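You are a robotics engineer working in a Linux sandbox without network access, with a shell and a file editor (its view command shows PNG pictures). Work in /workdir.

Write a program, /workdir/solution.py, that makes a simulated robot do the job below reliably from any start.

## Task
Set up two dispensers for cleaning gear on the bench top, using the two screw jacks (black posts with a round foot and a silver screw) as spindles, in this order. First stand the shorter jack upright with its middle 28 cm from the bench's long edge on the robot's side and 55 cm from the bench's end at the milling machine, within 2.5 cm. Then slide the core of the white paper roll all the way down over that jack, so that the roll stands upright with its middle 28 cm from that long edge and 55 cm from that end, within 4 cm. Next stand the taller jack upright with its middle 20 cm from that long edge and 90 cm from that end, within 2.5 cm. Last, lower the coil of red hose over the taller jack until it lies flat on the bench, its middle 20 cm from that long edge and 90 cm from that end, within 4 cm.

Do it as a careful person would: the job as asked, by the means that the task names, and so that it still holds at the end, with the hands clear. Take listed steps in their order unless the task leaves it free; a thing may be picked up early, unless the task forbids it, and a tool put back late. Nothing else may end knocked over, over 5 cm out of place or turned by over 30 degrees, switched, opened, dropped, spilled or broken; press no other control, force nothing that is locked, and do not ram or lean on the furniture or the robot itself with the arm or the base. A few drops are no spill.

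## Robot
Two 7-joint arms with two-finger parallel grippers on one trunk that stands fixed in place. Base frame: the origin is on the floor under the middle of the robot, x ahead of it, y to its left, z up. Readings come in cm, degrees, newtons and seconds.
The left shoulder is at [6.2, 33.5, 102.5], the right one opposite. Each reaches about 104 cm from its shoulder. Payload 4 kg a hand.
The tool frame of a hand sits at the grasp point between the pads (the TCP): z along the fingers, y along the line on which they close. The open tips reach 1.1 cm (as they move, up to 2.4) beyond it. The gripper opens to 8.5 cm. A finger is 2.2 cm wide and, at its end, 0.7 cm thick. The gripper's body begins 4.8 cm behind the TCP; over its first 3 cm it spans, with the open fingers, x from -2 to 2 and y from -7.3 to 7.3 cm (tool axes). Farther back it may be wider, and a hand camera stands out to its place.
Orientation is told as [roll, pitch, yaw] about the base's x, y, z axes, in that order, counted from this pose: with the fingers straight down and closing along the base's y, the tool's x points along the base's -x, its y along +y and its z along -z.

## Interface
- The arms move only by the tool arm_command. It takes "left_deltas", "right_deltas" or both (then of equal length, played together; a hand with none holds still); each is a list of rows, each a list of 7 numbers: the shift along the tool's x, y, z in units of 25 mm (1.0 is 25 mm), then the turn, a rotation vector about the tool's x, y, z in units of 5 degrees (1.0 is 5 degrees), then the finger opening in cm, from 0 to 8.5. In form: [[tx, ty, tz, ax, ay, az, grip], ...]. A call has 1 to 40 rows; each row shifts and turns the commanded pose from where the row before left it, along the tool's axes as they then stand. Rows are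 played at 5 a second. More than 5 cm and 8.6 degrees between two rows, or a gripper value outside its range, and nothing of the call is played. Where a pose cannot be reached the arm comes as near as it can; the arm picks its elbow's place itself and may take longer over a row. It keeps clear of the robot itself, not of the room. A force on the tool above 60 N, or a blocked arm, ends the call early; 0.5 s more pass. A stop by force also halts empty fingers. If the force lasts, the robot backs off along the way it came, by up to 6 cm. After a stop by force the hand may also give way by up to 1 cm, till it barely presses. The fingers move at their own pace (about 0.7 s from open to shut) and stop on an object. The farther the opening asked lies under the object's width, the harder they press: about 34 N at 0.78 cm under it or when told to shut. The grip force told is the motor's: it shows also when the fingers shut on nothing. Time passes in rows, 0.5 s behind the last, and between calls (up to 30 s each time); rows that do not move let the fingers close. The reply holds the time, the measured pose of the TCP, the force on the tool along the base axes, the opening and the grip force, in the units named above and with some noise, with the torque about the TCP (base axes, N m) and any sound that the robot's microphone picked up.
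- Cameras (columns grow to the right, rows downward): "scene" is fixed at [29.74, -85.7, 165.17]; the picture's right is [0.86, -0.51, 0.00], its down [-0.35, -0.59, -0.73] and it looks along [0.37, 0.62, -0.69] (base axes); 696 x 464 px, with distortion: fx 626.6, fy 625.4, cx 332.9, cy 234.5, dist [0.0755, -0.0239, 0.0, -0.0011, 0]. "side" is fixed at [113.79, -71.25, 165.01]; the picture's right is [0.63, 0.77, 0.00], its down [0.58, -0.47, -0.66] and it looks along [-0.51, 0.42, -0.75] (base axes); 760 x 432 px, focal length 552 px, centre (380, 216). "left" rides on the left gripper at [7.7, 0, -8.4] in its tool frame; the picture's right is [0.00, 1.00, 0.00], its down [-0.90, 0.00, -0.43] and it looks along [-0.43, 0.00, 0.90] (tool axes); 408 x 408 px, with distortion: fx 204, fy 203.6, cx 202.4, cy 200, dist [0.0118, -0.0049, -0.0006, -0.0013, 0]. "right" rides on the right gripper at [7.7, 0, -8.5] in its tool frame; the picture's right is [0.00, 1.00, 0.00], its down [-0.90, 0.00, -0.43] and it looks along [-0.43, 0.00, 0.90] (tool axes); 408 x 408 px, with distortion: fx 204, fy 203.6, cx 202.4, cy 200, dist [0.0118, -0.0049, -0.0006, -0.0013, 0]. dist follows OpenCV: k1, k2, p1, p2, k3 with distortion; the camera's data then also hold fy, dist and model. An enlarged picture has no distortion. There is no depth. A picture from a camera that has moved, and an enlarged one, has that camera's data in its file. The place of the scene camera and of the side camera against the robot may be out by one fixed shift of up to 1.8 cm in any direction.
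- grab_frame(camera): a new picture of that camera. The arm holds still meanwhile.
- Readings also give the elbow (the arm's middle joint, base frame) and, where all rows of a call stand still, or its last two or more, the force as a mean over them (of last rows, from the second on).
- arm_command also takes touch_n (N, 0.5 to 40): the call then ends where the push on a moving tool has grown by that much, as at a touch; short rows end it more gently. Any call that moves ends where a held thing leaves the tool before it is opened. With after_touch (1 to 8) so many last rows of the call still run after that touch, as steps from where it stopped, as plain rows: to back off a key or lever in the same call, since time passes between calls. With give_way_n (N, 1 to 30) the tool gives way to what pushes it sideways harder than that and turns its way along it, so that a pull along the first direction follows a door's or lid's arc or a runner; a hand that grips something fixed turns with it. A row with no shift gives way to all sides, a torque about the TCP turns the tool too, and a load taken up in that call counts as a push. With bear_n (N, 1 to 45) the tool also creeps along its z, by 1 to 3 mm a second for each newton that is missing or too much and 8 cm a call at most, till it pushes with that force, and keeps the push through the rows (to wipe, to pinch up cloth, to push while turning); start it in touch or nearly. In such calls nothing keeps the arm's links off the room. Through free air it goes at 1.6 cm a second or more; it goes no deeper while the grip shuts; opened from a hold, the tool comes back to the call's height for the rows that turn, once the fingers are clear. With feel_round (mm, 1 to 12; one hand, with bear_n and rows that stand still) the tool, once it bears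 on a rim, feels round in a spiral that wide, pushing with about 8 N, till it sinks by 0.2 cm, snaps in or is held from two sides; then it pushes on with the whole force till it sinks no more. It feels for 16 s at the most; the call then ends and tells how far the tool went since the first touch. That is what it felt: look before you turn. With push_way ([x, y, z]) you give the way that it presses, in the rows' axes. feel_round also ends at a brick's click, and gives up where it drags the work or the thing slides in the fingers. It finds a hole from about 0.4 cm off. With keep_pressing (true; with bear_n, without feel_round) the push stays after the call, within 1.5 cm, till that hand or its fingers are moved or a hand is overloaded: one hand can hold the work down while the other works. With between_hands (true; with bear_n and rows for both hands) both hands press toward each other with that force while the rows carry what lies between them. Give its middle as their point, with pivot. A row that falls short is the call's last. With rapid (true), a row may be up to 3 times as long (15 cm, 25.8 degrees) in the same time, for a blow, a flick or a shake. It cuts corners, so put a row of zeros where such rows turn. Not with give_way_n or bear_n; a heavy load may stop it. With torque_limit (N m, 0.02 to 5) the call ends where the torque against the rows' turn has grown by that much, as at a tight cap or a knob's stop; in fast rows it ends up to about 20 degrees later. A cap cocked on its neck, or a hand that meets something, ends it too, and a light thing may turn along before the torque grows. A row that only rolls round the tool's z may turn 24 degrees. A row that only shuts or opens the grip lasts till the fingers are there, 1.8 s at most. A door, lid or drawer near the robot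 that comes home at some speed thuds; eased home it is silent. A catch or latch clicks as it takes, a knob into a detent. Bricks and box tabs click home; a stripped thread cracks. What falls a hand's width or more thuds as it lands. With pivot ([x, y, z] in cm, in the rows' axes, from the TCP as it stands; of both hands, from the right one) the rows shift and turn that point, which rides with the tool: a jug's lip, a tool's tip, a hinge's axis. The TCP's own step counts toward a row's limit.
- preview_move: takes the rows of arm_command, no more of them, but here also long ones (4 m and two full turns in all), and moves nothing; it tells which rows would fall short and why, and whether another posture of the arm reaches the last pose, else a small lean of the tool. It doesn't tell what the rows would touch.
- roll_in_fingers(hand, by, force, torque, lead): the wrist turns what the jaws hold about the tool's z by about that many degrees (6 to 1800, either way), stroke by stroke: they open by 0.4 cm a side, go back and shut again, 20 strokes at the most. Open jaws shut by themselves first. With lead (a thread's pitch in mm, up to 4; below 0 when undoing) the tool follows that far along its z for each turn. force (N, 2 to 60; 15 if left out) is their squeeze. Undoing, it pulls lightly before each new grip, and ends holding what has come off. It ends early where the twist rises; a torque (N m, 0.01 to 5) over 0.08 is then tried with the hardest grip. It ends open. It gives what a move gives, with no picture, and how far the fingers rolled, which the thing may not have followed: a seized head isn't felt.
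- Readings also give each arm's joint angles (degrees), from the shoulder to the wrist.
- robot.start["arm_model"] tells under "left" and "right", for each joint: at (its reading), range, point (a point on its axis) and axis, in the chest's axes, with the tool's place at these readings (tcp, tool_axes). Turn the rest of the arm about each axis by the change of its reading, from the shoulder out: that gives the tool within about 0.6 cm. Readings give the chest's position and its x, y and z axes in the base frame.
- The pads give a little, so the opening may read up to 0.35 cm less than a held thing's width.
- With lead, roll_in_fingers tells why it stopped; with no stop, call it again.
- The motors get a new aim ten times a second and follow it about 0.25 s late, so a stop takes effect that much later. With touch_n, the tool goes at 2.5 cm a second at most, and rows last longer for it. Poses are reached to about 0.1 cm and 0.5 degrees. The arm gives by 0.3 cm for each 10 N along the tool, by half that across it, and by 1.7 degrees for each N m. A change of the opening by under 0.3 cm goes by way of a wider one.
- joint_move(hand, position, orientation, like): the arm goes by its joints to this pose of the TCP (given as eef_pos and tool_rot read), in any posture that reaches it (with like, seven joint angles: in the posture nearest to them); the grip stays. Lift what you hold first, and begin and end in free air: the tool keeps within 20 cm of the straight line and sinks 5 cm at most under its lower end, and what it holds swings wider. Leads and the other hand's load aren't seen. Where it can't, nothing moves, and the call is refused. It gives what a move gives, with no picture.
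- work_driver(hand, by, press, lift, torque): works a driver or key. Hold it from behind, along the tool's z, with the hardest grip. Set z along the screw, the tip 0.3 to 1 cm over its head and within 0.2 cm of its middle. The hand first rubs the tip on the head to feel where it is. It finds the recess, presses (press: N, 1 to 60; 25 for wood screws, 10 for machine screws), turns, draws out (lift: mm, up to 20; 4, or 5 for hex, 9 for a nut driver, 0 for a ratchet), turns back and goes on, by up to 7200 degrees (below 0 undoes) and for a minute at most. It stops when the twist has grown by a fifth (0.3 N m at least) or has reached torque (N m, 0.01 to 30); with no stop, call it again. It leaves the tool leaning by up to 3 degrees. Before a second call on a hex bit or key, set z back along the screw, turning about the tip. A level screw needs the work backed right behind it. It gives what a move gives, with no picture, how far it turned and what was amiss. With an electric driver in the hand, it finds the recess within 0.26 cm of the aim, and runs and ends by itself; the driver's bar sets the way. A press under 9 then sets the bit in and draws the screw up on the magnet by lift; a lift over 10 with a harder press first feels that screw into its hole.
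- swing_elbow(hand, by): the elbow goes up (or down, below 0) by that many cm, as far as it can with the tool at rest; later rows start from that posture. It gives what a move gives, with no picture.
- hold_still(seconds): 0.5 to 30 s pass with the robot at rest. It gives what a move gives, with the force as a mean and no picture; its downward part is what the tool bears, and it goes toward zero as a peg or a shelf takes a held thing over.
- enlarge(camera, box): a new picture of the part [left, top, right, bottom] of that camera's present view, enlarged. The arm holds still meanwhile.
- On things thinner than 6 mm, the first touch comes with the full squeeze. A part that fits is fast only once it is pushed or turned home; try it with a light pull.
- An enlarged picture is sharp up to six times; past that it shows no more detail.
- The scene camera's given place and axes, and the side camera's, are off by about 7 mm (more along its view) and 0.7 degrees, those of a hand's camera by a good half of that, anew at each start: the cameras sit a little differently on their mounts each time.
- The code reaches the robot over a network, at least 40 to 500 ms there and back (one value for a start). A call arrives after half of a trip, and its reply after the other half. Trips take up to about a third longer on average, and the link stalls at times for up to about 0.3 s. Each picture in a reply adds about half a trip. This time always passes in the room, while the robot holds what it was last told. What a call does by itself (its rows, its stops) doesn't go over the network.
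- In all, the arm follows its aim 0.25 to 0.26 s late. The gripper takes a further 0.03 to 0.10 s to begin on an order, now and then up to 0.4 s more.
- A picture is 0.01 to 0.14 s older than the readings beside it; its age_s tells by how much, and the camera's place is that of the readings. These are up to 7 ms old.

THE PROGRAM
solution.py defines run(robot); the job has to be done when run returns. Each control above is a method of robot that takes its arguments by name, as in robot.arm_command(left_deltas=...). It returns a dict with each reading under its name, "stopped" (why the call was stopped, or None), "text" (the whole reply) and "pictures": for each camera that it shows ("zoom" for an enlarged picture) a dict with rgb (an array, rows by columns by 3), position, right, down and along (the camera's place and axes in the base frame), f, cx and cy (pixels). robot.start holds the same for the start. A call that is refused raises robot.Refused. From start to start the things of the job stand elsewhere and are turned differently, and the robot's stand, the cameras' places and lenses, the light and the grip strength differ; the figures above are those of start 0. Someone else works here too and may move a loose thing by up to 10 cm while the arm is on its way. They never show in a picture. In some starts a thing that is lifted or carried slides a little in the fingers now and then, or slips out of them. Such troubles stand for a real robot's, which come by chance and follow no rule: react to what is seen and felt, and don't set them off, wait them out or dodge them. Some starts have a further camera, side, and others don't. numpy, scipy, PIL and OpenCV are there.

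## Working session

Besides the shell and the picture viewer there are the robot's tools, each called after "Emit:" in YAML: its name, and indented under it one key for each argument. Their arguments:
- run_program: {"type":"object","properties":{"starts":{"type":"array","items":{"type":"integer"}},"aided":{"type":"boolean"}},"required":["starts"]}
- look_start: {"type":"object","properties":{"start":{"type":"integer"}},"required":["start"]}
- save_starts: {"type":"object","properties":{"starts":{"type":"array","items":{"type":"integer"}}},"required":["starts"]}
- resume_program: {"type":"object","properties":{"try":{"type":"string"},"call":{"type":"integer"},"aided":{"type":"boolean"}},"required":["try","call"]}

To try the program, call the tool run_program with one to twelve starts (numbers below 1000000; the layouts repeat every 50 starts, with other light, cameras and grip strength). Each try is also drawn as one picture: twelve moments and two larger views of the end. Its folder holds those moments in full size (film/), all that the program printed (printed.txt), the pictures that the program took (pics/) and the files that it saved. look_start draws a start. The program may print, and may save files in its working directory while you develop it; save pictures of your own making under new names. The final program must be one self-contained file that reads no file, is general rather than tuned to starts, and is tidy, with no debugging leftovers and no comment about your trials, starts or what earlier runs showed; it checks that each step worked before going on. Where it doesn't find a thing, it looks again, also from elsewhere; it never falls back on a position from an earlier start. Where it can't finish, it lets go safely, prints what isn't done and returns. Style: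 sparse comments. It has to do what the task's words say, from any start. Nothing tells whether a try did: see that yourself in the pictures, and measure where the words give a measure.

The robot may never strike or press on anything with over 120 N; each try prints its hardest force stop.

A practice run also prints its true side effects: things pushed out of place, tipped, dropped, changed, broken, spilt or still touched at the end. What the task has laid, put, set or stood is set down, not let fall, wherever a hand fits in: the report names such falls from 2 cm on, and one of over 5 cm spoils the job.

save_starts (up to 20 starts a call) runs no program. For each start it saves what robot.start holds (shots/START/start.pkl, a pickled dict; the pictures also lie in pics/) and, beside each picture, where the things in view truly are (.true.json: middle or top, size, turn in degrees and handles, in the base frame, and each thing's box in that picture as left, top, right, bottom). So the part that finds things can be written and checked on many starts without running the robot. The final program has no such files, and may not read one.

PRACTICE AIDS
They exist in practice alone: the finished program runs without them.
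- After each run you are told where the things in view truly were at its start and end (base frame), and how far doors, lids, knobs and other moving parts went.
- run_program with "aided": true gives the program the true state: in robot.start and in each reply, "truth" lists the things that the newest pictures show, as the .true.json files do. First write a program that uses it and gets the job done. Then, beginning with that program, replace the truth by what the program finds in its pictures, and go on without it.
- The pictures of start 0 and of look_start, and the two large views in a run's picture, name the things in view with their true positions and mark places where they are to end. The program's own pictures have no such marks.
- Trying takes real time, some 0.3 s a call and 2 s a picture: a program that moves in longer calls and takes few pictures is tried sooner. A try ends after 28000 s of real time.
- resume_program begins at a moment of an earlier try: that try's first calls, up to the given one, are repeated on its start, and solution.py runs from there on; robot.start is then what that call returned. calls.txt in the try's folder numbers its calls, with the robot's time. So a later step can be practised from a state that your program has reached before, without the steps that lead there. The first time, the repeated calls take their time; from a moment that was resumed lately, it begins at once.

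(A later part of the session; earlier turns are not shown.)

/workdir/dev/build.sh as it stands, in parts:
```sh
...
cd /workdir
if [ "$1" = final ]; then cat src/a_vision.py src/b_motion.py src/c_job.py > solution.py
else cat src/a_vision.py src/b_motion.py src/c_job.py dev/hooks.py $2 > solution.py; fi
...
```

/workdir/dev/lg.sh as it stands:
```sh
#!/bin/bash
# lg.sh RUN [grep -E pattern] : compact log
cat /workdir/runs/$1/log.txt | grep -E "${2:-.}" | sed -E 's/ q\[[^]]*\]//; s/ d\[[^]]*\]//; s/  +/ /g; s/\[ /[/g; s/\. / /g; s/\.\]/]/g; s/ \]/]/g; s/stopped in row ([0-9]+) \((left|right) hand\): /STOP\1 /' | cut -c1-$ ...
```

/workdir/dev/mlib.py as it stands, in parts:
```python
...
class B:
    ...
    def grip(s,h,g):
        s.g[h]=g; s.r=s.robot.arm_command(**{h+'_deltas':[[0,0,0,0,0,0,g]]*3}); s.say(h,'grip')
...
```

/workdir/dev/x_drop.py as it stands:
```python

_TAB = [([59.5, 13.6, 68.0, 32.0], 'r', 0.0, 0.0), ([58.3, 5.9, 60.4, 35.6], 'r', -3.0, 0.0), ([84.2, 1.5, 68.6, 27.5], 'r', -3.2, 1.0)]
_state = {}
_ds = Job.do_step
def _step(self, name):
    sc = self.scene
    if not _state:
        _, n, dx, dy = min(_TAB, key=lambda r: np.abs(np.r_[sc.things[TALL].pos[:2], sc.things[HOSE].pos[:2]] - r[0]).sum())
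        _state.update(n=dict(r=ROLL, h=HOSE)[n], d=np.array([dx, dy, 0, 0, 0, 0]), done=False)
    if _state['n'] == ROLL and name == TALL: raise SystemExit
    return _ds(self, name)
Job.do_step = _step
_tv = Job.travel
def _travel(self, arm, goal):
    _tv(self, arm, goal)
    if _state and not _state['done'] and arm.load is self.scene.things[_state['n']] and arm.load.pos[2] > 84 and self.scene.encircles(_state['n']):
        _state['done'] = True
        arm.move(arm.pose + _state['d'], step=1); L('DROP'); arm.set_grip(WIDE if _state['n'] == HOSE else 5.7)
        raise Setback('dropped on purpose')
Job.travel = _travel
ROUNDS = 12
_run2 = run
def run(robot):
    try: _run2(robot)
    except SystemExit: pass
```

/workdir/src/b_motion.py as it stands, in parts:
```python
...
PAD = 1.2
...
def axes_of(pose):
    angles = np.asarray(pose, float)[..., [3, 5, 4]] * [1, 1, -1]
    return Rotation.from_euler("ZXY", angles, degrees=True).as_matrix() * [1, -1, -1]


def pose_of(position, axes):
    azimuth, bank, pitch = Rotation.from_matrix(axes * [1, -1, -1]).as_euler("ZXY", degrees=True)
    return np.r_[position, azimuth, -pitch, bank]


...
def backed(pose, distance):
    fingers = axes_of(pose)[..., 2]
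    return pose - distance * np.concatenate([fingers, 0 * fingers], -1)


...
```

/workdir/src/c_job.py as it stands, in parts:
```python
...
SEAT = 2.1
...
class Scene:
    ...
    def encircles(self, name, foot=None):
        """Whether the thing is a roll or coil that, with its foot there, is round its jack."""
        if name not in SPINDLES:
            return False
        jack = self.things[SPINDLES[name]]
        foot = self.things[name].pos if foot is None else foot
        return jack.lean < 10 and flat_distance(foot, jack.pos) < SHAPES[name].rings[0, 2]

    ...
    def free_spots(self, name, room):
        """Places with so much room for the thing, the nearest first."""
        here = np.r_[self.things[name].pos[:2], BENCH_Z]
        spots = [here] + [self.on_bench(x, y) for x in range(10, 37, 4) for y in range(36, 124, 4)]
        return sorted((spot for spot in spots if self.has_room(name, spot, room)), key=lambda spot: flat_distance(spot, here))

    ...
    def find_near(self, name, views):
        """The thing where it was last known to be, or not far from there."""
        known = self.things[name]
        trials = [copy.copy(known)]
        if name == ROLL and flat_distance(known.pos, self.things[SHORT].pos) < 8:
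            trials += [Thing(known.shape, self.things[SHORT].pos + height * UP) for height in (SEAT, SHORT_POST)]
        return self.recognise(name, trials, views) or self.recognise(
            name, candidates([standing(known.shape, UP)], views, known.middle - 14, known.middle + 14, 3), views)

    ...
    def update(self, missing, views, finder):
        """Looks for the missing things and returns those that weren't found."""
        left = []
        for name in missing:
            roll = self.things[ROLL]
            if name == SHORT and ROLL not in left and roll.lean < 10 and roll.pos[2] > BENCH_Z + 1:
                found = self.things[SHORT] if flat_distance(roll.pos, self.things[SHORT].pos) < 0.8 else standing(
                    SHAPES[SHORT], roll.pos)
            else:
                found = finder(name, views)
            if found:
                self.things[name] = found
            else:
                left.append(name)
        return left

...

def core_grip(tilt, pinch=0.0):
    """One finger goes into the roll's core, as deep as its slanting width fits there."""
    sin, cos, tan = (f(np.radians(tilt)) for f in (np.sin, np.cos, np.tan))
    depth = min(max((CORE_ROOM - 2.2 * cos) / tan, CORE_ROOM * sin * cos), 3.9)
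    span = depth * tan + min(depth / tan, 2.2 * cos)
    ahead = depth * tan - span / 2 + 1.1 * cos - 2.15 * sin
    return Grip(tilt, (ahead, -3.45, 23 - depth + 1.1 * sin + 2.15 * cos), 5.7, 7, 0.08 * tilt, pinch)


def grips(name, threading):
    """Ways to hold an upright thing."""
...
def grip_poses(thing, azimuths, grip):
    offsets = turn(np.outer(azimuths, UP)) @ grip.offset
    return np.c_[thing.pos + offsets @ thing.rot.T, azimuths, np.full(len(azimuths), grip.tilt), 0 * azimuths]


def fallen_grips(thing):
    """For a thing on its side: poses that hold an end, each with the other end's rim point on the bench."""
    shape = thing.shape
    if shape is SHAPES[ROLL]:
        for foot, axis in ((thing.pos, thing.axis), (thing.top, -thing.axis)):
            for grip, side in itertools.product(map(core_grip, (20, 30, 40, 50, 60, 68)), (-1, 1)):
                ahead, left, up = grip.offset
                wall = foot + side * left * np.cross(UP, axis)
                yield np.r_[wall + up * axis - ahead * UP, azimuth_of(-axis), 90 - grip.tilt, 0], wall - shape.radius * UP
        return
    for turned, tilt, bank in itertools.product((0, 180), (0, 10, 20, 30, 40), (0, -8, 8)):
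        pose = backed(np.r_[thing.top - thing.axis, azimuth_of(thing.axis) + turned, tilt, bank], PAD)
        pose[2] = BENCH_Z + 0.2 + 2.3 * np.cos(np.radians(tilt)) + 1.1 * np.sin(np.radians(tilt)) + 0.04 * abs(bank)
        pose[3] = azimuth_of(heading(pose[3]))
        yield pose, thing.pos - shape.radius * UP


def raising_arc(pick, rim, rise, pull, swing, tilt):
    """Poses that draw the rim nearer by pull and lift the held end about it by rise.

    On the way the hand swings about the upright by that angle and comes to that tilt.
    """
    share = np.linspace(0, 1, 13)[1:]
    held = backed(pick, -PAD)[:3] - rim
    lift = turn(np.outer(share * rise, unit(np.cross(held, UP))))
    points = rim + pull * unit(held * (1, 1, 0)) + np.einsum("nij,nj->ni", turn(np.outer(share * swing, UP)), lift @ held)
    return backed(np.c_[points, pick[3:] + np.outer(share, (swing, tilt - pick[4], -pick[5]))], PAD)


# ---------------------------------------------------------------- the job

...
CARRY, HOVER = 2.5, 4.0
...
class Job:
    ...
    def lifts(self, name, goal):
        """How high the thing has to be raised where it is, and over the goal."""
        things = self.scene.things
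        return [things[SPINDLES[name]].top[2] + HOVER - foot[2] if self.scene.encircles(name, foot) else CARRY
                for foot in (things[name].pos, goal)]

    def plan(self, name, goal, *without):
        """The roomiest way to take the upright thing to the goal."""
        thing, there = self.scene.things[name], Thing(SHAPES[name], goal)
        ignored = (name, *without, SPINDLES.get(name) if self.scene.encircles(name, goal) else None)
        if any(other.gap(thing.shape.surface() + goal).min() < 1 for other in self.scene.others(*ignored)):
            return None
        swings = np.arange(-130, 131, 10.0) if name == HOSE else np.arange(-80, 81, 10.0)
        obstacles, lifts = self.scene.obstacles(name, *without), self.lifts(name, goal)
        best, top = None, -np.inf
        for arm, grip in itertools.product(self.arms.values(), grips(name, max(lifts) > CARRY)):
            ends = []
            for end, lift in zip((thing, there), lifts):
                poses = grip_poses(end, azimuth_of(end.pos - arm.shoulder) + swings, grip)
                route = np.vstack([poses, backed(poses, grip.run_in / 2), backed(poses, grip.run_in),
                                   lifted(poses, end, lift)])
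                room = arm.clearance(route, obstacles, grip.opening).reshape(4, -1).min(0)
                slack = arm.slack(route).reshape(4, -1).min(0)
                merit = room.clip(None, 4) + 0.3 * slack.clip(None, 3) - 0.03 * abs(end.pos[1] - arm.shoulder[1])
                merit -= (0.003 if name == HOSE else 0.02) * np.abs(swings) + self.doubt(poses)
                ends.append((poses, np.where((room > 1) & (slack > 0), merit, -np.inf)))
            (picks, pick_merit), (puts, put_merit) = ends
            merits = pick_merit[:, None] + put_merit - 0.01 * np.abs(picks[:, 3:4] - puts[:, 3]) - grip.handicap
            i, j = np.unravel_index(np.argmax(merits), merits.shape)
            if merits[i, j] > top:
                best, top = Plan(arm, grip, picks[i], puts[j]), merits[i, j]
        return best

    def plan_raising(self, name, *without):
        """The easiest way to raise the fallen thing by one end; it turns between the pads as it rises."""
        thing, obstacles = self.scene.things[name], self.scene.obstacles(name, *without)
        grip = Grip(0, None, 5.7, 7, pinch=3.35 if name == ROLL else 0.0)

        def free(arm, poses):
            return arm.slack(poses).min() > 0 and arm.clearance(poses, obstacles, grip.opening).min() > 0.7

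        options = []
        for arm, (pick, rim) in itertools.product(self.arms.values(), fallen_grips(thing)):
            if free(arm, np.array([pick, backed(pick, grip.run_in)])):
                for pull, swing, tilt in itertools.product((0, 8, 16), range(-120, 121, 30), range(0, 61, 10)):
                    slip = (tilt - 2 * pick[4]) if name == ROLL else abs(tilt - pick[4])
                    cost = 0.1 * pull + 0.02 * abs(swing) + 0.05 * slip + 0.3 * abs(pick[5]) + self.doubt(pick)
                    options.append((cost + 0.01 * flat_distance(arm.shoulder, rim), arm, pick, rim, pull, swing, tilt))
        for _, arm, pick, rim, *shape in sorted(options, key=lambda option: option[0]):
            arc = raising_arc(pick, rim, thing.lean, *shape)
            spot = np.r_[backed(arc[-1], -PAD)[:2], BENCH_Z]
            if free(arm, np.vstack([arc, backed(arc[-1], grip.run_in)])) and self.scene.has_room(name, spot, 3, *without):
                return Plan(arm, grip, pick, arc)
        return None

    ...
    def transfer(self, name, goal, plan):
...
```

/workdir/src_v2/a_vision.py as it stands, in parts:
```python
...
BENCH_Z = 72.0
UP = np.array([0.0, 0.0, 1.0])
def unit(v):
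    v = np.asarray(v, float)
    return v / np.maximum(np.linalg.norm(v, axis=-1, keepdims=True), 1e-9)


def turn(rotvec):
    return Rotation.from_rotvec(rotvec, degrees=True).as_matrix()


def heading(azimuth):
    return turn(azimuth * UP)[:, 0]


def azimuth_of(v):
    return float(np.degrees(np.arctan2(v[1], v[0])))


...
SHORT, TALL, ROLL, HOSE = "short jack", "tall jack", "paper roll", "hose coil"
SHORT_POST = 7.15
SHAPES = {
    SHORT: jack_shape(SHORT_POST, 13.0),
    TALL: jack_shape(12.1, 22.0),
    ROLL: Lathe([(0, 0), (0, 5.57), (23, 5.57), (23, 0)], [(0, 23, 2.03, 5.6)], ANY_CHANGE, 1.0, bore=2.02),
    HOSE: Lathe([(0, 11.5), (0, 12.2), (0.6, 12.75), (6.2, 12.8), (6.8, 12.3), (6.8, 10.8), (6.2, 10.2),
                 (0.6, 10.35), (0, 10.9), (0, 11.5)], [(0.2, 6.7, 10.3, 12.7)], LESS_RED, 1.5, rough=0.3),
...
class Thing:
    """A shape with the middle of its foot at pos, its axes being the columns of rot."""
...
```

Emit:
run_program:
  starts: [12,15,4]
  aided: true

```text
start 12: the program ran to its end; ended at 225 s after 116 calls; force stops 0; side effects: paper roll was dropped, not set down; paper towel roll was let fall 10 cm into its place; picture: runs/020_start12/film.png
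truly, at the start (base frame, cm): screw jack middle [70.5, -23.0, 75.6], turned 1.0 degrees; steel bench top top [76.5, 0.0, 72.0], turned 180.0 degrees; paper towel roll middle [57.7, -11.2, 83.5], turned 95.0 degrees; screw jack middle [59.5, 13.6, 78.0], turned -31.0 degrees; coiled hose middle [68.0, 32.0, 75.4], turned 180.0 degrees; jack five head middle [59.5, 13.6, 93.0], turned to -0.0 degrees (shut 0.0, open 3600.0); jack five thread middle [59.5, 13.6, 86.3], slid to -0.0 (shut 0.0, open 2.0); jack three head middle [70.5, -23.0, 84.0], turned to -0.0 degrees (shut 0.0, open 3600.0); jack three thread middle [70.5, -23.0, 79.3], slid to -0.0 (shut 0.0, open 2.0); degreaser bottle trigger middle [53.1, 53.9, 90.0], turned to -0.0 degrees (shut 0.0, open 20.0); degreaser bottle middle [56.0, 55.0, 83.2], turned 20.0 degrees
truly, at the end (base frame, cm): screw jack middle [78.5, -28.2, 75.6], turned -6.0 degrees; steel bench top top [76.5, 0.0, 72.0], turned 180.0 degrees; paper towel roll middle [78.1, -28.1, 85.5], turned 68.0 degrees; screw jack middle [59.5, 13.6, 78.0], turned -31.0 degrees; coiled hose middle [68.0, 32.0, 75.4], turned 180.0 degrees; jack five head middle [59.5, 13.6, 93.0], turned to -0.0 degrees (shut 0.0, open 3600.0); jack five thread middle [59.5, 13.6, 86.3], slid to -0.0 (shut 0.0, open 2.0); jack three head middle [78.5, -28.2, 84.0], turned to 0.1 degrees (shut 0.0, open 3600.0); degreaser bottle trigger middle [53.1, 53.9, 90.0], turned to -0.0 degrees (shut 0.0, open 20.0); jack three thread middle [78.5, -28.2, 79.3], slid to 0.0 (shut 0.0, open 2.0)
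truly, parts that move: jack five head turns from 0 (shut) to 3600 (open) degrees: -0 at the start, -0 to -0 on the way, -0 at the end; jack five thread slides from 0 (shut) to 20 (open) mm: -0 at the start, -0 to -0 on the way, -0 at the end; jack three head turns from 0 (shut) to 3600 (open) degrees: -0 at the start, -0 to 0.1 on the way, 0.1 at the end; jack three thread slides from 0 (shut) to 20 (open) mm: -0 at the start, -0 to -0 on the way, 0 at the end; degreaser bottle trigger turns from 0 (shut) to 20 (open) degrees: -0 at the start, -0 to -0 on the way, -0 at the end; vice two front jaw slides from 0 (shut) to 12 (open) mm: 6.1 at the start, 6.1 to 6.1 on the way, 6.1 at the end; program eighteen key slides from 0 (shut) to 2 (open) mm: -0 at the start, -0 to -0 on the way, -0 at the end; program fifteen key slides from 0 (shut) to 2 (open) mm: -0 at the start, -0 to -0 on the way, -0 at the end

start 15: the program ran to its end; ended at 430 s after 191 calls; force stops 0; side effects: paper roll was dropped, not set down; paper towel roll was let fall 8 cm into its place; picture: runs/020_start15/film.png
truly, at the start (base frame, cm): screw jack middle [61.2, -26.3, 75.6], turned 54.0 degrees; steel bench top top [76.5, 5.0, 72.0], turned 180.0 degrees; paper towel roll middle [74.0, 2.4, 83.5], turned -29.0 degrees; screw jack middle [58.3, 5.9, 78.0], turned -176.0 degrees; coiled hose middle [60.4, 35.6, 75.4], turned 179.0 degrees; jack five head middle [58.3, 5.9, 93.0], turned to -0.0 degrees (shut 0.0, open 3600.0); jack five thread middle [58.3, 5.9, 86.3], slid to -0.0 (shut 0.0, open 2.0); jack three head middle [61.2, -26.3, 84.0], turned to -0.0 degrees (shut 0.0, open 3600.0); jack three thread middle [61.2, -26.3, 79.3], slid to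 -0.0 (shut 0.0, open 2.0); degreaser bottle trigger middle [53.1, 58.9, 90.0], turned to -0.0 degrees (shut 0.0, open 20.0)
truly, at the end (base frame, cm): screw jack middle [78.2, -22.9, 75.6], turned 47.0 degrees; steel bench top top [76.5, 5.0, 72.0], turned 180.0 degrees; paper towel roll middle [75.2, -22.5, 90.8], turned -58.0 degrees; screw jack middle [58.3, 5.9, 78.0], turned -176.0 degrees; coiled hose middle [60.4, 35.6, 75.4], turned 179.0 degrees; jack five head middle [58.3, 5.9, 93.0], turned to -0.0 degrees (shut 0.0, open 3600.0); jack five thread middle [58.3, 5.9, 86.3], slid to -0.0 (shut 0.0, open 2.0); program eighteen key middle [70.3, -62.7, 102.2], slid to -0.0 (shut 0.0, open 0.2); program fourteen key middle [72.3, -62.7, 104.5], slid to -0.0 (shut 0.0, open 0.2); program seventeen key middle [72.3, -62.7, 102.2], slid to -0.0 (shut 0.0, open 0.2); jack three head middle [78.2, -22.9, 84.0], turned to 1.9 degrees (shut 0.0, open 3600.0); program thirteen key middle [74.4, -62.7, 104.5], slid to -0.0 (shut 0.0, open 0.2); program sixteen key middle [74.4, -62.7, 102.2], slid to -0.0 (shut 0.0, open 0.2); program six key middle [78.2, -62.7, 104.5], slid to -0.0 (shut 0.0, open 0.2); program nine key middle [78.2, -62.7, 102.2], slid to -0.0 (shut 0.0, open 0.2); program five key middle [80.2, -62.7, 104.5], slid to -0.0 (shut 0.0, open 0.2)
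truly, parts that move: jack five head turns from 0 (shut) to 3600 (open) degrees: -0 at the start, -0 to -0 on the way, -0 at the end; jack five thread slides from 0 (shut) to 20 (open) mm: -0 at the start, -0 to -0 on the way, -0 at the end; jack three head turns from 0 (shut) to 3600 (open) degrees: -0 at the start, -0 to 1.9 on the way, 1.9 at the end; jack three thread slides from 0 (shut) to 20 (open) mm: -0 at the start, -0 to -0 on the way, 0 at the end; degreaser bottle trigger turns from 0 (shut) to 20 (open) degrees: -0 at the start, -0 to -0 on the way, -0 at the end; program eighteen key slides from 0 (shut) to 2 (open) mm: -0 at the start, -0 to -0 on the way, -0 at the end; program fourteen key slides from 0 (shut) to 2 (open) mm: -0 at the start, -0 to -0 on the way, -0 at the end; program seventeen key slides from 0 (shut) to 2 (open) mm: -0 at the start, -0 to -0 on the way, -0 at the end
Not done: the paper roll isn't in its place.
Not done: the tall jack isn't in its place.
Not done: the hose coil isn't in its place.

start 4: the program ran to its end; ended at 783 s after 415 calls; force stops 0; side effects: paper roll tipped; picture: runs/020_start4/film.png
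truly, at the start (base frame, cm): screw jack middle [85.8, -34.3, 75.6], turned -176.0 degrees; steel bench top top [81.5, 0.0, 72.0], turned 180.0 degrees; paper towel roll middle [78.4, -16.4, 83.5], turned -78.0 degrees; screw jack middle [84.2, 1.5, 78.0], turned -20.0 degrees; coiled hose middle [68.6, 27.5, 75.4], turned -80.0 degrees; cycle stop button middle [52.3, -67.9, 112.6], slid to -0.0 (shut 0.0, open 0.4); cycle start button middle [52.3, -68.8, 117.4], slid to -0.0 (shut 0.0, open 0.4); emergency stop button middle [52.5, -67.7, 122.9], slid to 0.0 (shut 0.0, open 0.8); count zero key middle [58.3, -70.0, 120.8], slid to -0.0 (shut 0.0, open 0.2); end key middle [60.7, -69.4, 117.9], slid to -0.0 (shut 0.0, open 0.2); feed dial middle [63.5, -67.9, 113.2], turned to 30.0 degrees (shut -90.0, open 90.0); hold key middle [60.6, -70.0, 120.8], slid to -0.0 (shut 0.0, open 0.2); rel key middle [63.0, -69.4, 117.7], slid to -0.0 (shut 0.0, open 0.2); a lock key middle [60.3, -70.6, 123.7], slid to -0.0 (shut 0.0, open 0.2); degreaser bottle trigger middle [58.1, 53.9, 90.0], turned to -0.0 degrees (shut 0.0, open 20.0); abs key middle [65.3, -69.4, 117.7], slid to -0.0 (shut 0.0, open 0.2)
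truly, at the end (base frame, cm): screw jack middle [83.0, -27.9, 75.6], turned -122.0 degrees; steel bench top top [81.5, 0.0, 72.0], turned 180.0 degrees; paper towel roll middle [103.6, -19.2, 77.4], turned -88.0 degrees; screw jack middle [84.2, 1.5, 78.0], turned -20.0 degrees; coiled hose middle [68.6, 27.5, 75.4], turned -80.0 degrees; cycle stop button middle [52.3, -67.9, 112.6], slid to -0.0 (shut 0.0, open 0.4); emergency stop button middle [52.5, -67.7, 122.9], slid to 0.0 (shut 0.0, open 0.8); feed dial middle [63.5, -67.9, 113.2], turned to 30.0 degrees (shut -90.0, open 90.0); cycle start button middle [52.3, -68.8, 117.4], slid to -0.0 (shut 0.0, open 0.4); degreaser bottle trigger middle [58.1, 53.9, 90.0], turned to -0.0 degrees (shut 0.0, open 20.0); end key middle [60.7, -69.4, 117.9], slid to -0.0 (shut 0.0, open 0.2); rel key middle [63.0, -69.4, 117.7], slid to -0.0 (shut 0.0, open 0.2); count zero key middle [58.3, -70.0, 120.8], slid to -0.0 (shut 0.0, open 0.2); abs key middle [65.3, -69.4, 117.7], slid to -0.0 (shut 0.0, open 0.2); hold key middle [60.6, -70.0, 120.8], slid to -0.0 (shut 0.0, open 0.2); mode dial middle [72.0, -67.8, 112.8], turned to 60.0 degrees (shut -60.0, open 60.0)
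truly, parts that move: cycle stop button slides from 0 (shut) to 4 (open) mm: -0 at the start, -0 to -0 on the way, -0 at the end; cycle start button slides from 0 (shut) to 4 (open) mm: -0 at the start, -0 to -0 on the way, -0 at the end; emergency stop button slides from 0 (shut) to 8 (open) mm: 0 at the start, 0 to 0 on the way, 0 at the end; count zero key slides from 0 (shut) to 2 (open) mm: -0 at the start, -0 to -0 on the way, -0 at the end; end key slides from 0 (shut) to 2 (open) mm: -0 at the start, -0 to -0 on the way, -0 at the end; feed dial turns from -90 (shut) to 90 (open) degrees: 30 at the start, 30 to 30 on the way, 30 at the end; hold key slides from 0 (shut) to 2 (open) mm: -0 at the start, -0 to -0 on the way, -0 at the end; rel key slides from 0 (shut) to 2 (open) mm: -0 at the start, -0 to -0 on the way, -0 at the end
Not done: the paper roll isn't in its place.
Not done: the tall jack isn't in its place.
Not done: the hose coil isn't in its place.
```

```bash
cd /workdir && echo == 15; dev/lg.sh 020_start15 'DROP|!!|TRUE|find_any|sup .* paper' 100 | sed -n '/DROP/,$p' | head -9; echo == 4;  dev/lg.sh 020_start4 'DROP|!!|TRUE|find_any|plan_r' 130 | sed -n '/DROP/,$p' | head -22;  dev/lg.sh 020_start4 . 100 | sed -n '/raise_fallen/,$p' | head -32
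```

```text
== 15
DROP
!! Trying again: dropped on purpose
 TRUE paper (75.2, -22.5, 90.8) (11.2, 11.2, 23.0)
 sup 0.13 v2 paper [75.89 -22.91 72] err[0.69 -0.41]
 sup 0.28 v2 paper [82.61 -22.82 72.23] ax[-0.19 0.14] sq0.00 err[5.22 1.31]
 sup 0.28 v2 paper [78.86 -22.85 79.87] ax[0.01 0.02] sq0.00 err[3.73 -0.1]
 sup 0.75 v2 paper [77.54 -18.02 79.68] ax[-0.27 -0.18] sq0.00 err[-0.73 2.46]
 sup 0.16 v2 paper [66.88 -25.6 72] err[-8.32 -3.1]
 sup 0.09 v2 paper [84.21 -37.09 72] err[9.01 -14.59]
== 4
DROP
!! Trying again: dropped on purpose
 TRUE paper (68.5, -17.6, 77.4) (11.2, 11.2, 23.0)
< find_anywhere 19.7s paper [80.07 -18.84 77.6] ax[-0.99 0.11] sq0.00 err[0.13 -0.02]
< find_anywhere 4.3s short [83.09 -27.88 72] err[0.09 0.02]
< plan_raising 0.3s paper roll left pick [58.41 -13.06 77.74 -6.09 70 0] end [77.01 -15.05 93.94 -6.09 40 0]
 TRUE paper (73.1, -17.9, 77.4) (11.2, 11.2, 23.0)
< find_anywhere 16.3s paper [84.6 -19.48 77.6] ax[-0.99 0.13] sq0.00 err[0.1 -0.03]
< plan_raising 0.2s paper roll left pick [63.12 -13.08 77.74 -7.73 70 0] end [81.51 -15.58 93.79 -7.73 50 0]
 TRUE paper (81.3, -18.7, 77.4) (11.2, 11.2, 23.0)
< find_anywhere 16.0s paper [92.85 -19.95 77.6] ax[-0.99 0.11] sq0.00 err[0.12 0]
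< plan_raising 0.2s paper roll right pick [71.21 -14.11 77.74 -6.26 70 0] end [97.61 -17 93.79 -6.26 50 0]
 TRUE paper (97.9, -20.3, 77.4) (11.2, 11.2, 23.0)
< find_anywhere 15.0s paper [86.55 -19.18 77.6] ax[1 -0.09] sq0.00 err[0.1 0.04]
< plan_raising 0.4s paper roll right pick [87.73 -15.83 77.74 -5.41 70 0] end [98.12 -16.81 93.62 -5.41 60 0]
 TRUE paper (100.4, -19.7, 77.4) (11.2, 11.2, 23.0)
< find_anywhere 17.7s paper [89.01 -19.58 77.6] ax[1 -0.01] sq0.00 err[0.11 0.03]
< plan_raising 0.3s paper roll right pick [89.89 -16.14 77.74 -0.47 70 0] end [100.33 -16.22 93.62 -0.47 60 0]
 TRUE paper (103.6, -19.2, 77.4) (11.2, 11.2, 23.0)
< find_anywhere 20.4s paper [92.24 -19.52 77.6] ax[1 0.04] sq0.00 err[0.13 0.1]
< plan_raising 1.0s paper roll None
< plan_raising 1.0s paper roll None
> raise_fallen paper roll
> take paper roll
 #145 t255 arm r11 [44 -39.9 115.1 -0.1 15.1 0] w5.71 F[-0.6 -0.6 0.6] 
 #146 t261 joi r0 [44 -40 115 -0.2 15 -0.3] w5.71 F[0.3 -0.2 -0.3] 
 #147 t262 arm r3 [44.1 -40 115 0.3 14.9 0.4] w5.71 F[-0.2 0.1 -0.3] 
 #149 t265 arm l15 [55.1 -16.2 105.9 -5.9 34.1 0] w8.53 F[0.4 -0.5 -0] 
 #150 pic left
 sup 0.64 v1 paper [80.13 -18.68 77.6] ax[-0.99 0.11] sq0.00 err[0.2 0.16]
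 sup 0.79 v1 short [83.07 -27.75 72] err[0.07 0.15]
 sup 0.88 v1 tall [84.36 1.63 72] err[0.16 0.13]
 #151 t267 arm l3 [55.2 -16.2 105.8 -5.8 34 0.1] w5.75 F[0.2 0 0.2] 
 #153 t270 arm l8 [52.1 -12.5 80.1 -6.2 69.9 -0] w5.75 F[0 0.1 -0.6] 
 #154 pic left
 sup 0.84 v1 paper [79.89 -18.85 77.6] ax[-0.99 0.11] sq0.00 err[-0.04 0.01]
 #156 t272 arm l3 [51.7 -12.3 80.1 -6.2 69.9 -0] w5.75 F[0.1 0.1 -0.1] 
 #157 t276 arm l17 [58.1 -13 77.7 -6.2 70.2 0.4] w5.75 F[0.1 0.2 -0.1] touch2.5 
 #158 pic left
 sup 0.78 v1 paper [79.93 -18.84 77.6] ax[-0.99 0.11] sq0.00 err[0 0.03]
 #159 t277 arm l3 [58.1 -13 77.7 -6.2 70.3 0.4] w3.58 F[-0 0 -0.1] 
 #160 t280 arm l12 [51.2 -12.2 80.5 -5.8 67.5 0] w3.48 F[-0.4 0 -0.8] 
 #161 t282 arm l6 [52.5 -12.4 83 -6.2 65.2 -0.3] w3.48 F[-0.1 -0.2 -0.8] 
 #162 t284 arm l6 [53.9 -12.6 85.6 -6.1 62.2 -0.1] w3.48 F[0.2 0 -0.6] 
 #163 t286 arm l6 [56 -12.8 87.8 -6.1 60.2 -0] w3.47 F[0.2 -0.2 -0.7] 
 #164 t288 arm l6 [57.9 -13 89.6 -6 57.3 0.1] w3.47 F[0.1 -0 -0.9] 
 #165 t289 arm l6 [60.4 -13.2 91.4 -6.1 55.2 0.1] w3.46 F[-0.3 -0.1 -0.9] 
 #166 t291 arm l6 [62.9 -13.4 92.6 -6.1 52.3 -0.2] w3.42 F[-0.1 0 -1.8] 
 #167 t293 arm l6 [65.5 -13.8 93.6 -6.1 50.2 0.1] w3.42 F[0.2 0.1 -1.6] 
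 #168 t295 arm l6 [68.3 -14 94.3 -6.1 47.2 0.1] w3.42 F[0.3 -0.1 -1.9] 
 #169 t297 arm l6 [71.3 -14.4 94.6 -6.1 45.1 0.1] w3.42 F[0.5 -0.2 -1.7] 
 #170 t298 arm l6 [73.9 -14.7 94.4 -5.7 42.4 -0.1] w3.42 F[-0.1 0 -1.7] 
 #171 t300 arm l6 [76.9 -14.9 93.9 -6.2 40.2 -0.1] w3.42 F[0.1 -0.2 -1.5] 
 #172 t302 arm l3 [76.9 -14.9 93.9 -6.2 40.2 -0.1] w5.76 F[-0.2 0 -0.3] 
```

```bash
cd /workdir && python3 - <<'EOF'
def sub(f, a, b):
    s = open(f).read(); assert s.count(a) == 1, a
    open(f, 'w').write(s.replace(a, b))
B,C='src/b_motion.py','src/c_job.py'
sub(B, '''    azimuth, bank, pitch = Rotation.from_matrix(axes * [1, -1, -1]).as_euler("ZXY", degrees=True)
    return np.r_[position, azimuth, -pitch, bank]
''', '''    angles = Rotation.from_matrix(axes * [1, -1, -1]).as_euler("ZXY", degrees=True)
    return np.concatenate([position, angles[..., [0, 2, 1]] * [1, -1, 1]], -1)
''')
sub(C, '''    return np.c_[thing.pos + offsets @ thing.rot.T, azimuths, np.full(len(azimuths), grip.tilt), 0 * azimuths]
''', '''    axes = axes_of(np.c_[offsets, azimuths, np.full(len(azimuths), grip.tilt), 0 * azimuths])
    return pose_of(thing.pos + offsets @ thing.rot.T, thing.rot @ axes)
''')
sub(C, '''            trials += [Thing(known.shape, self.things[SHORT].pos + height * UP) for height in (SEAT, SHORT_POST)]
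''', '''            # It may be down on the jack, or caught on top of the post, upright or leaning.
            foot = self.things[SHORT].pos
            trials += [Thing(known.shape, foot + height * UP) for height in (SEAT, SHORT_POST)]
            trials += [Thing(known.shape, foot + SHORT_POST * UP, turn(14 * heading(a))) for a in range(0, 360, 60)]
''')
sub(C, "roll.lean < 10 and roll.pos[2] > BENCH_Z + 1:", "roll.lean < 20 and roll.pos[2] > BENCH_Z + 1:")
sub(C, "grips(name, max(lifts) > CARRY)", "grips(name, lifts[1] > CARRY)")
sub(C, "def core_grip(tilt, pinch=0.0):", "def core_grip(tilt, pinch=0.0, deepest=3.9):")
sub(C, "CORE_ROOM * sin * cos), 3.9)", "CORE_ROOM * sin * cos), deepest)")
sub(C, '''            for grip, side in itertools.product(map(core_grip, (20, 30, 40, 50, 60, 68)), (-1, 1)):
                ahead, left, up = grip.offset
                wall = foot + side * left * np.cross(UP, axis)
                yield np.r_[wall + up * axis - ahead * UP, azimuth_of(-axis), 90 - grip.tilt, 0], wall - shape.radius * UP
''', '''            for tilt, side in itertools.product((20, 30, 40, 50, 60, 68), (-1, 1)):
                ahead, left, up = core_grip(tilt, deepest=2.0).offset
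                wall = foot + side * left * np.cross(UP, axis)
                yield np.r_[wall + up * axis - ahead * UP, azimuth_of(-axis), 90 - tilt, 0], wall - shape.radius * UP
''')
s = open(C).read()
a = s.index('def raising_arc'); b = s.index('# ---------------------------------------------------------------- the job')
s = s[:a] + '''def raising_arc(thing, pick, rim, pull, swing, tilt):
    """Poses that draw the fallen thing nearer by pull and raise its held end about the rim.

    On the way the hand swings about the upright by that angle and comes to that tilt. A jack turns
    between the pads by its own weight; the light roll does so only halfway, then the hand turns it.
    """
    share = np.linspace(0, 1, 13)[1:]
    held = backed(pick, -PAD)[:3] - rim
    rising = turn(np.outer(share * thing.lean, unit(np.cross(held, UP)))) @ held
    points = rim + pull * unit(held * (1, 1, 0)) + np.einsum("nij,nj->ni", turn(np.outer(share * swing, UP)), rising)
    halfway = tilt + 45 if thing.shape is SHAPES[ROLL] else (pick[4] + tilt) / 2
    tilts = np.interp(share, (0, 0.5, 1), (pick[4], halfway, tilt))
    return backed(np.c_[points, pick[3] + share * swing, tilts, (1 - share) * pick[5]], PAD)


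''' + s[b:]
open(C, 'w').write(s)
sub(C, '''range(0, 61, 10)):
                    slip = (tilt - 2 * pick[4]) if name == ROLL else abs(tilt - pick[4])
''', '''range(0, 41, 10)):
                    slip = abs(tilt - 20) - pick[4] if name == ROLL else abs(tilt - pick[4])
''')
sub(C, "itertools.product((0, 8, 16), range(-120", "itertools.product((0, 8, 16, 24), range(-120")
sub(C, "raising_arc(pick, rim, thing.lean, *shape)", "raising_arc(thing, pick, rim, *shape)")
sub(C, '''        """The easiest way to raise the fallen thing by one end; it turns between the pads as it rises."""''', '''        """The easiest way to raise the fallen thing by one end."""''')
sub('dev/mk_drop.py', '''    return _ds(self, name)
''', '''    if _state['done'] and name == ROLL and sc.encircles(ROLL) and sc.things[ROLL].pos[2] < 76:
        spot = sc.free_spots(ROLL, 8)[0]
        for spot in sc.free_spots(ROLL, 8):
            if plan := self.plan(ROLL, spot): return self.transfer(ROLL, spot, plan)
    return _ds(self, name)
''')
sub('dev/mk_drop.py', 'ROUNDS = 12', 'ROUNDS = 8')
EOF
python3 dev/mk_drop.py 12:r:0:0 15:r:-3:0 4:r:-3.2:1 && dev/build.sh dev dev/x_drop.py
```

```text
1379 solution.py
```

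Emit:
run_program:
  starts: [12,15,4]
  aided: true

```text
start 12: the program ran to its end; ended at 297 s after 166 calls; force stops 0; side effects: paper towel roll was let fall 5 cm into its place; picture: runs/021_start12/film.png
truly, at the start (base frame, cm): screw jack middle [70.5, -23.0, 75.6], turned 1.0 degrees; steel bench top top [76.5, 0.0, 72.0], turned 180.0 degrees; paper towel roll middle [57.7, -11.2, 83.5], turned 95.0 degrees; screw jack middle [59.5, 13.6, 78.0], turned -31.0 degrees; coiled hose middle [68.0, 32.0, 75.4], turned 180.0 degrees; jack five head middle [59.5, 13.6, 93.0], turned to -0.0 degrees (shut 0.0, open 3600.0); jack five thread middle [59.5, 13.6, 86.3], slid to -0.0 (shut 0.0, open 2.0); jack three head middle [70.5, -23.0, 84.0], turned to -0.0 degrees (shut 0.0, open 3600.0); jack three thread middle [70.5, -23.0, 79.3], slid to -0.0 (shut 0.0, open 2.0); degreaser bottle trigger middle [53.1, 53.9, 90.0], turned to -0.0 degrees (shut 0.0, open 20.0); degreaser bottle middle [56.0, 55.0, 83.2], turned 20.0 degrees
truly, at the end (base frame, cm): screw jack middle [78.2, -28.0, 75.6], turned -5.0 degrees; steel bench top top [76.5, 0.0, 72.0], turned 180.0 degrees; paper towel roll middle [77.7, -27.4, 85.4], turned 66.0 degrees; screw jack middle [59.5, 13.6, 78.0], turned -31.0 degrees; coiled hose middle [68.0, 32.0, 75.4], turned 180.0 degrees; jack five head middle [59.5, 13.6, 93.0], turned to -0.0 degrees (shut 0.0, open 3600.0); jack five thread middle [59.5, 13.6, 86.3], slid to -0.0 (shut 0.0, open 2.0); jack three head middle [78.2, -28.0, 84.0], turned to -0.0 degrees (shut 0.0, open 3600.0); degreaser bottle trigger middle [53.1, 53.9, 90.0], turned to -0.0 degrees (shut 0.0, open 20.0); jack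 three thread middle [78.2, -28.0, 79.3], slid to -0.0 (shut 0.0, open 2.0)
truly, parts that move: jack five head turns from 0 (shut) to 3600 (open) degrees: -0 at the start, -0 to -0 on the way, -0 at the end; jack five thread slides from 0 (shut) to 20 (open) mm: -0 at the start, -0 to -0 on the way, -0 at the end; jack three head turns from 0 (shut) to 3600 (open) degrees: -0 at the start, -0 to -0 on the way, -0 at the end; jack three thread slides from 0 (shut) to 20 (open) mm: -0 at the start, -0 to -0 on the way, -0 at the end; degreaser bottle trigger turns from 0 (shut) to 20 (open) degrees: -0 at the start, -0 to -0 on the way, -0 at the end; vice two front jaw slides from 0 (shut) to 12 (open) mm: 6.1 at the start, 6.1 to 6.1 on the way, 6.1 at the end; program eighteen key slides from 0 (shut) to 2 (open) mm: -0 at the start, -0 to -0 on the way, -0 at the end; program fifteen key slides from 0 (shut) to 2 (open) mm: -0 at the start, -0 to -0 on the way, -0 at the end

start 15: the program ran to its end; ended at 484 s after 218 calls; force stops 0; side effects: paper roll tipped; paper roll was dropped, not set down; paper towel roll was let fall 23 cm into its place; picture: runs/021_start15/film.png
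truly, at the start (base frame, cm): screw jack middle [61.2, -26.3, 75.6], turned 54.0 degrees; steel bench top top [76.5, 5.0, 72.0], turned 180.0 degrees; paper towel roll middle [74.0, 2.4, 83.5], turned -29.0 degrees; screw jack middle [58.3, 5.9, 78.0], turned -176.0 degrees; coiled hose middle [60.4, 35.6, 75.4], turned 179.0 degrees; jack five head middle [58.3, 5.9, 93.0], turned to -0.0 degrees (shut 0.0, open 3600.0); jack five thread middle [58.3, 5.9, 86.3], slid to -0.0 (shut 0.0, open 2.0); jack three head middle [61.2, -26.3, 84.0], turned to -0.0 degrees (shut 0.0, open 3600.0); jack three thread middle [61.2, -26.3, 79.3], slid to -0.0 (shut 0.0, open 2.0); degreaser bottle trigger middle [53.1, 58.9, 90.0], turned to -0.0 degrees (shut 0.0, open 20.0)
truly, at the end (base frame, cm): screw jack middle [78.2, -22.9, 75.6], turned 48.0 degrees; steel bench top top [76.5, 5.0, 72.0], turned 180.0 degrees; paper towel roll middle [64.4, -30.9, 77.4], turned 109.0 degrees; screw jack middle [58.3, 5.9, 78.0], turned -176.0 degrees; coiled hose middle [60.3, 36.1, 75.4], turned 179.0 degrees; jack five head middle [58.3, 5.9, 93.0], turned to -0.0 degrees (shut 0.0, open 3600.0); jack five thread middle [58.3, 5.9, 86.3], slid to -0.0 (shut 0.0, open 2.0); program eighteen key middle [70.3, -62.7, 102.2], slid to -0.0 (shut 0.0, open 0.2); program fourteen key middle [72.3, -62.7, 104.5], slid to -0.0 (shut 0.0, open 0.2); program seventeen key middle [72.3, -62.7, 102.2], slid to -0.0 (shut 0.0, open 0.2); jack three head middle [78.2, -22.9, 84.0], turned to 1.7 degrees (shut 0.0, open 3600.0); program thirteen key middle [74.4, -62.7, 104.5], slid to -0.0 (shut 0.0, open 0.2); program sixteen key middle [74.4, -62.7, 102.2], slid to -0.0 (shut 0.0, open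 0.2); program six key middle [78.2, -62.7, 104.5], slid to -0.0 (shut 0.0, open 0.2); program nine key middle [78.2, -62.7, 102.2], slid to -0.0 (shut 0.0, open 0.2); program five key middle [80.2, -62.7, 104.5], slid to -0.0 (shut 0.0, open 0.2)
truly, parts that move: jack five head turns from 0 (shut) to 3600 (open) degrees: -0 at the start, -0 to -0 on the way, -0 at the end; jack five thread slides from 0 (shut) to 20 (open) mm: -0 at the start, -0 to -0 on the way, -0 at the end; jack three head turns from 0 (shut) to 3600 (open) degrees: -0 at the start, -0 to 1.7 on the way, 1.7 at the end; jack three thread slides from 0 (shut) to 20 (open) mm: -0 at the start, -0 to -0 on the way, 0 at the end; degreaser bottle trigger turns from 0 (shut) to 20 (open) degrees: -0 at the start, -0 to -0 on the way, -0 at the end; program eighteen key slides from 0 (shut) to 2 (open) mm: -0 at the start, -0 to -0 on the way, -0 at the end; program fourteen key slides from 0 (shut) to 2 (open) mm: -0 at the start, -0 to -0 on the way, -0 at the end; program seventeen key slides from 0 (shut) to 2 (open) mm: -0 at the start, -0 to -0 on the way, -0 at the end
Not done: the paper roll isn't in its place.
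Not done: the tall jack isn't in its place.
Not done: the hose coil isn't in its place.

start 4: the program ran to its end; ended at 357 s after 174 calls; force stops 0; side effects: none; picture: runs/021_start4/film.png
truly, at the start (base frame, cm): screw jack middle [85.8, -34.3, 75.6], turned -176.0 degrees; steel bench top top [81.5, 0.0, 72.0], turned 180.0 degrees; paper towel roll middle [78.4, -16.4, 83.5], turned -78.0 degrees; screw jack middle [84.2, 1.5, 78.0], turned -20.0 degrees; coiled hose middle [68.6, 27.5, 75.4], turned -80.0 degrees; cycle stop button middle [52.3, -67.9, 112.6], slid to -0.0 (shut 0.0, open 0.4); cycle start button middle [52.3, -68.8, 117.4], slid to -0.0 (shut 0.0, open 0.4); emergency stop button middle [52.5, -67.7, 122.9], slid to 0.0 (shut 0.0, open 0.8); count zero key middle [58.3, -70.0, 120.8], slid to -0.0 (shut 0.0, open 0.2); end key middle [60.7, -69.4, 117.9], slid to -0.0 (shut 0.0, open 0.2); feed dial middle [63.5, -67.9, 113.2], turned to 30.0 degrees (shut -90.0, open 90.0); hold key middle [60.6, -70.0, 120.8], slid to -0.0 (shut 0.0, open 0.2); rel key middle [63.0, -69.4, 117.7], slid to -0.0 (shut 0.0, open 0.2); a lock key middle [60.3, -70.6, 123.7], slid to -0.0 (shut 0.0, open 0.2); degreaser bottle trigger middle [58.1, 53.9, 90.0], turned to -0.0 degrees (shut 0.0, open 20.0); abs key middle [65.3, -69.4, 117.7], slid to -0.0 (shut 0.0, open 0.2)
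truly, at the end (base frame, cm): screw jack middle [83.1, -27.9, 75.6], turned -121.0 degrees; steel bench top top [81.5, 0.0, 72.0], turned 180.0 degrees; paper towel roll middle [82.9, -27.6, 85.5], turned 10.0 degrees; screw jack middle [84.2, 1.5, 78.0], turned -20.0 degrees; coiled hose middle [68.6, 27.5, 75.4], turned -80.0 degrees; cycle stop button middle [52.3, -67.9, 112.6], slid to -0.0 (shut 0.0, open 0.4); emergency stop button middle [52.5, -67.7, 122.9], slid to 0.0 (shut 0.0, open 0.8); feed dial middle [63.5, -67.9, 113.2], turned to 30.0 degrees (shut -90.0, open 90.0); cycle start button middle [52.3, -68.8, 117.4], slid to -0.0 (shut 0.0, open 0.4); degreaser bottle trigger middle [58.1, 53.9, 90.0], turned to -0.0 degrees (shut 0.0, open 20.0); end key middle [60.7, -69.4, 117.9], slid to -0.0 (shut 0.0, open 0.2); rel key middle [63.0, -69.4, 117.7], slid to -0.0 (shut 0.0, open 0.2); count zero key middle [58.3, -70.0, 120.8], slid to -0.0 (shut 0.0, open 0.2); hold key middle [60.6, -70.0, 120.8], slid to -0.0 (shut 0.0, open 0.2); abs key middle [65.3, -69.4, 117.7], slid to -0.0 (shut 0.0, open 0.2); tilt key middle [64.9, -70.0, 120.6], slid to -0.0 (shut 0.0, open 0.2)
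truly, parts that move: cycle stop button slides from 0 (shut) to 4 (open) mm: -0 at the start, -0 to -0 on the way, -0 at the end; cycle start button slides from 0 (shut) to 4 (open) mm: -0 at the start, -0 to -0 on the way, -0 at the end; emergency stop button slides from 0 (shut) to 8 (open) mm: 0 at the start, 0 to 0 on the way, 0 at the end; count zero key slides from 0 (shut) to 2 (open) mm: -0 at the start, -0 to -0 on the way, -0 at the end; end key slides from 0 (shut) to 2 (open) mm: -0 at the start, -0 to -0 on the way, -0 at the end; feed dial turns from -90 (shut) to 90 (open) degrees: 30 at the start, 30 to 30 on the way, 30 at the end; hold key slides from 0 (shut) to 2 (open) mm: -0 at the start, -0 to -0 on the way, -0 at the end; rel key slides from 0 (shut) to 2 (open) mm: -0 at the start, -0 to -0 on the way, -0 at the end
```

```bash
cd /workdir && P='DROP|!!|TRUE|find_any|plan_r|thud|^> (thread|raise|put_as|make)'; for s in 12 15 4; do echo == $s; dev/lg.sh 021_start$s "$P" 120 | sed -n '/DROP/,$p' | head -21; done
```

```text
== 12
DROP
!! Trying again: dropped on purpose
 TRUE paper (78.1, -28.3, 85.5) (11.2, 11.2, 23.0)
 TRUE paper (67.9, -15.0, 83.5) (11.2, 11.2, 23.0)
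> thread_roll
 TRUE paper (77.3, -28.0, 100.5) (11.2, 11.2, 23.0)
 TRUE paper (77.6, -28.0, 91.8) (11.2, 11.2, 23.0)
 TRUE paper (77.7, -27.4, 85.4) (11.2, 11.2, 23.0)
== 15
DROP
 #186 t398 arm r3 [72.6 -26.8 111.3 8.7 29.4 -0.4] w5.68 F[-0 0.2 -0.5] thud
!! Trying again: dropped on purpose
 TRUE paper (64.4, -30.9, 77.4) (11.2, 11.2, 23.0)
< find_anywhere 16.6s paper [53.58 -34.81 77.6] ax[0.94 0.34] sq0.00 err[-0.02 0.03]
< find_anywhere 3.9s short [78.19 -22.92 72] err[-0.01 -0.02]
< plan_raising 0.2s paper roll None
> make_room paper roll
< plan_raising 0.2s paper roll None
< plan_raising 0.2s paper roll None
!! Trying again: no room to handle the paper roll
< plan_raising 0.2s paper roll None
> make_room paper roll
< plan_raising 0.2s paper roll None
< plan_raising 0.2s paper roll None
!! Trying again: no room to handle the paper roll
< plan_raising 0.3s paper roll None
> make_room paper roll
< plan_raising 0.3s paper roll None
< plan_raising 0.3s paper roll None
!! Trying again: no room to handle the paper roll
== 4
DROP
 #72 t130 arm r3 [77.1 -30.7 111.3 4 29.1 0] w5.76 F[0 0 -0.1] thud
!! Trying again: dropped on purpose
 TRUE paper (67.3, -18.1, 77.4) (11.2, 11.2, 23.0)
< find_anywhere 17.4s paper [55.92 -18.14 77.6] ax[1 0.01] sq0.00 err[0.12 0.07]
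< find_anywhere 4.5s short [83.24 -27.9 72] err[0.14 0]
< plan_raising 0.2s paper roll left pick [55.49 -14.69 77.97 0.52 70 0] end [75.67 -14.51 95.19 0.52 40 0]
> raise_fallen paper roll
 TRUE paper (82.0, -17.7, 83.5) (11.2, 11.2, 23.0)
> thread_roll
 TRUE paper (81.8, -27.7, 100.5) (11.2, 11.2, 23.0)
 TRUE paper (82.9, -27.6, 85.5) (11.2, 11.2, 23.0)
```

```bash
cd /workdir && echo == 12; dev/lg.sh 021_start12 . 125 | sed -n '/DROP/,$p' | sed -n '/> thread_roll/,$p' | grep -vE 'pic |w8\.[45]' | head -24; echo == 15;  dev/lg.sh 021_start15 '!!|TRUE|STOP|stopped|do_step|DROP' 125 | sed '/DROP/q' | head -40
```

```text
== 12
> thread_roll
 TRUE paper (77.3, -28.0, 100.5) (11.2, 11.2, 23.0)
 sup 0.87 v2 paper [79.11 -28.02 89.13] ax[-0.16 -0.03] sq0.13 err[-0 -0.34]
 sup 0.91 v2 short [78.14 -28 72] err[-0.06 -0]
 sup 0.87 v2 paper [79.12 -28.02 89.13] ax[-0.16 -0.03] sq0.13 err[-0 -0.34]
 sup 0.88 v2 paper [79.1 -28.01 89.14] ax[-0.16 -0.03] sq0.13 err[-0.01 -0.34]
 sup 0.91 v2 short [78.14 -28 72] err[-0.06 -0]
 sup 0.87 v2 paper [79.13 -28.03 89.13] ax[-0.16 -0.03] sq0.13 err[0 -0.34]
 sup 0.88 v2 paper [79.09 -28 89.15] ax[-0.16 -0.03] sq0.13 err[-0.01 -0.34]
 #134 t223 arm r5 [75.5 -31.5 110.4 4.4 21.3 -1] w3.55 F[-0.2 0.1 -1.6] 
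 #135 t232 arm r40 [76.4 -31.5 105.5 4.5 19.1 -0.9] w3.55 F[0.6 0.4 -2] touch2.5 
 #136 t240 arm r40 [77.4 -31.5 100.8 4.5 16.8 -0.9] w3.55 F[-0.7 0.5 -1.4] touch2.5 
 #137 t242 arm r27 [77.4 -31.5 100.6 4.6 16.2 -0.8] w3.55 F[0.3 -0.3 -0.9] touch2.5 STOP3 the force on the tool changed 
 #138 t243 arm r6 [77.2 -31.5 101.7 4.6 16.6 -1.1] w3.55 F[-0.2 0.3 -1.7] 
 TRUE paper (77.6, -28.0, 91.8) (11.2, 11.2, 23.0)
 sup 0.86 v2 paper [78.24 -28.42 80.4] ax[-0.06 -0] sq0.13 err[-0.02 -0.43]
 sup 0.79 v2 short [78.11 -28.08 72] err[-0.09 -0.08]
 sup 0.86 v2 paper [78.24 -28.42 80.4] ax[-0.06 -0] sq0.13 err[-0.02 -0.43]
 sup 0.86 v2 paper [78.24 -28.42 80.4] ax[-0.06 -0] sq0.13 err[-0.02 -0.43]
 sup 0.86 v2 paper [78.25 -28.42 80.4] ax[-0.06 -0] sq0.13 err[-0.02 -0.43]
 sup 0.86 v2 paper [78.23 -28.42 80.4] ax[-0.06 -0] sq0.13 err[-0.02 -0.43]
 #145 t250 arm r3 [77.2 -31.6 101.8 4.6 16.8 -0.7] w3.55 F[0 -0.1 -1.8] 
 #146 t254 arm r35 [77.4 -31.6 100.6 4.5 16.3 -0.6] w3.55 F[0.3 -0.5 -0.9] touch2.5 STOP14 the force on the tool change 
 #147 t256 arm r6 [77.2 -31.6 101.8 4.5 16.3 -0.6] w3.55 F[0.2 0.4 -1.7] 
== 15
 TRUE short (61.2, -26.3, 75.6) (5.6, 5.6, 7.2)
 TRUE paper (74.0, 2.4, 83.5) (11.2, 11.2, 23.0)
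 TRUE tall (58.3, 5.9, 78.0) (5.6, 5.6, 12.1)
 TRUE hose (60.4, 35.6, 75.4) (26.4, 26.4, 6.8)
> do_step short jack
 #40 t89 arm r29 [78.2 -22.9 83.7 8.2 25.2 0.1] w2.37 F[0.2 -1.1 -4.6] touch5 STOP21 the force on the tool change 
 TRUE short (78.1, -22.9, 75.6) (5.6, 5.6, 7.2)
> do_step paper roll
!! Trying again: the held thing slipped out
 TRUE paper (68.1, -0.3, 77.4) (11.2, 11.2, 23.0)
> do_step paper roll
 #109 t246 arm l7 [68 18.6 81.9 -79.3 57.3 -0.1] w3.44 F[0.2 -0.9 -0.8] STOP4 the held thing left the tool; 
!! Trying again: STOP4 the held thing left the tool; the commanded pose is now the measured one
 TRUE paper (65.4, 5.8, 77.4) (11.2, 11.2, 23.0)
> do_step paper roll
 TRUE paper (65.7, 18.5, 83.5) (11.2, 11.2, 23.0)
 TRUE hose (60.3, 36.1, 75.4) (26.4, 26.4, 6.8)
> do_step paper roll
DROP
```

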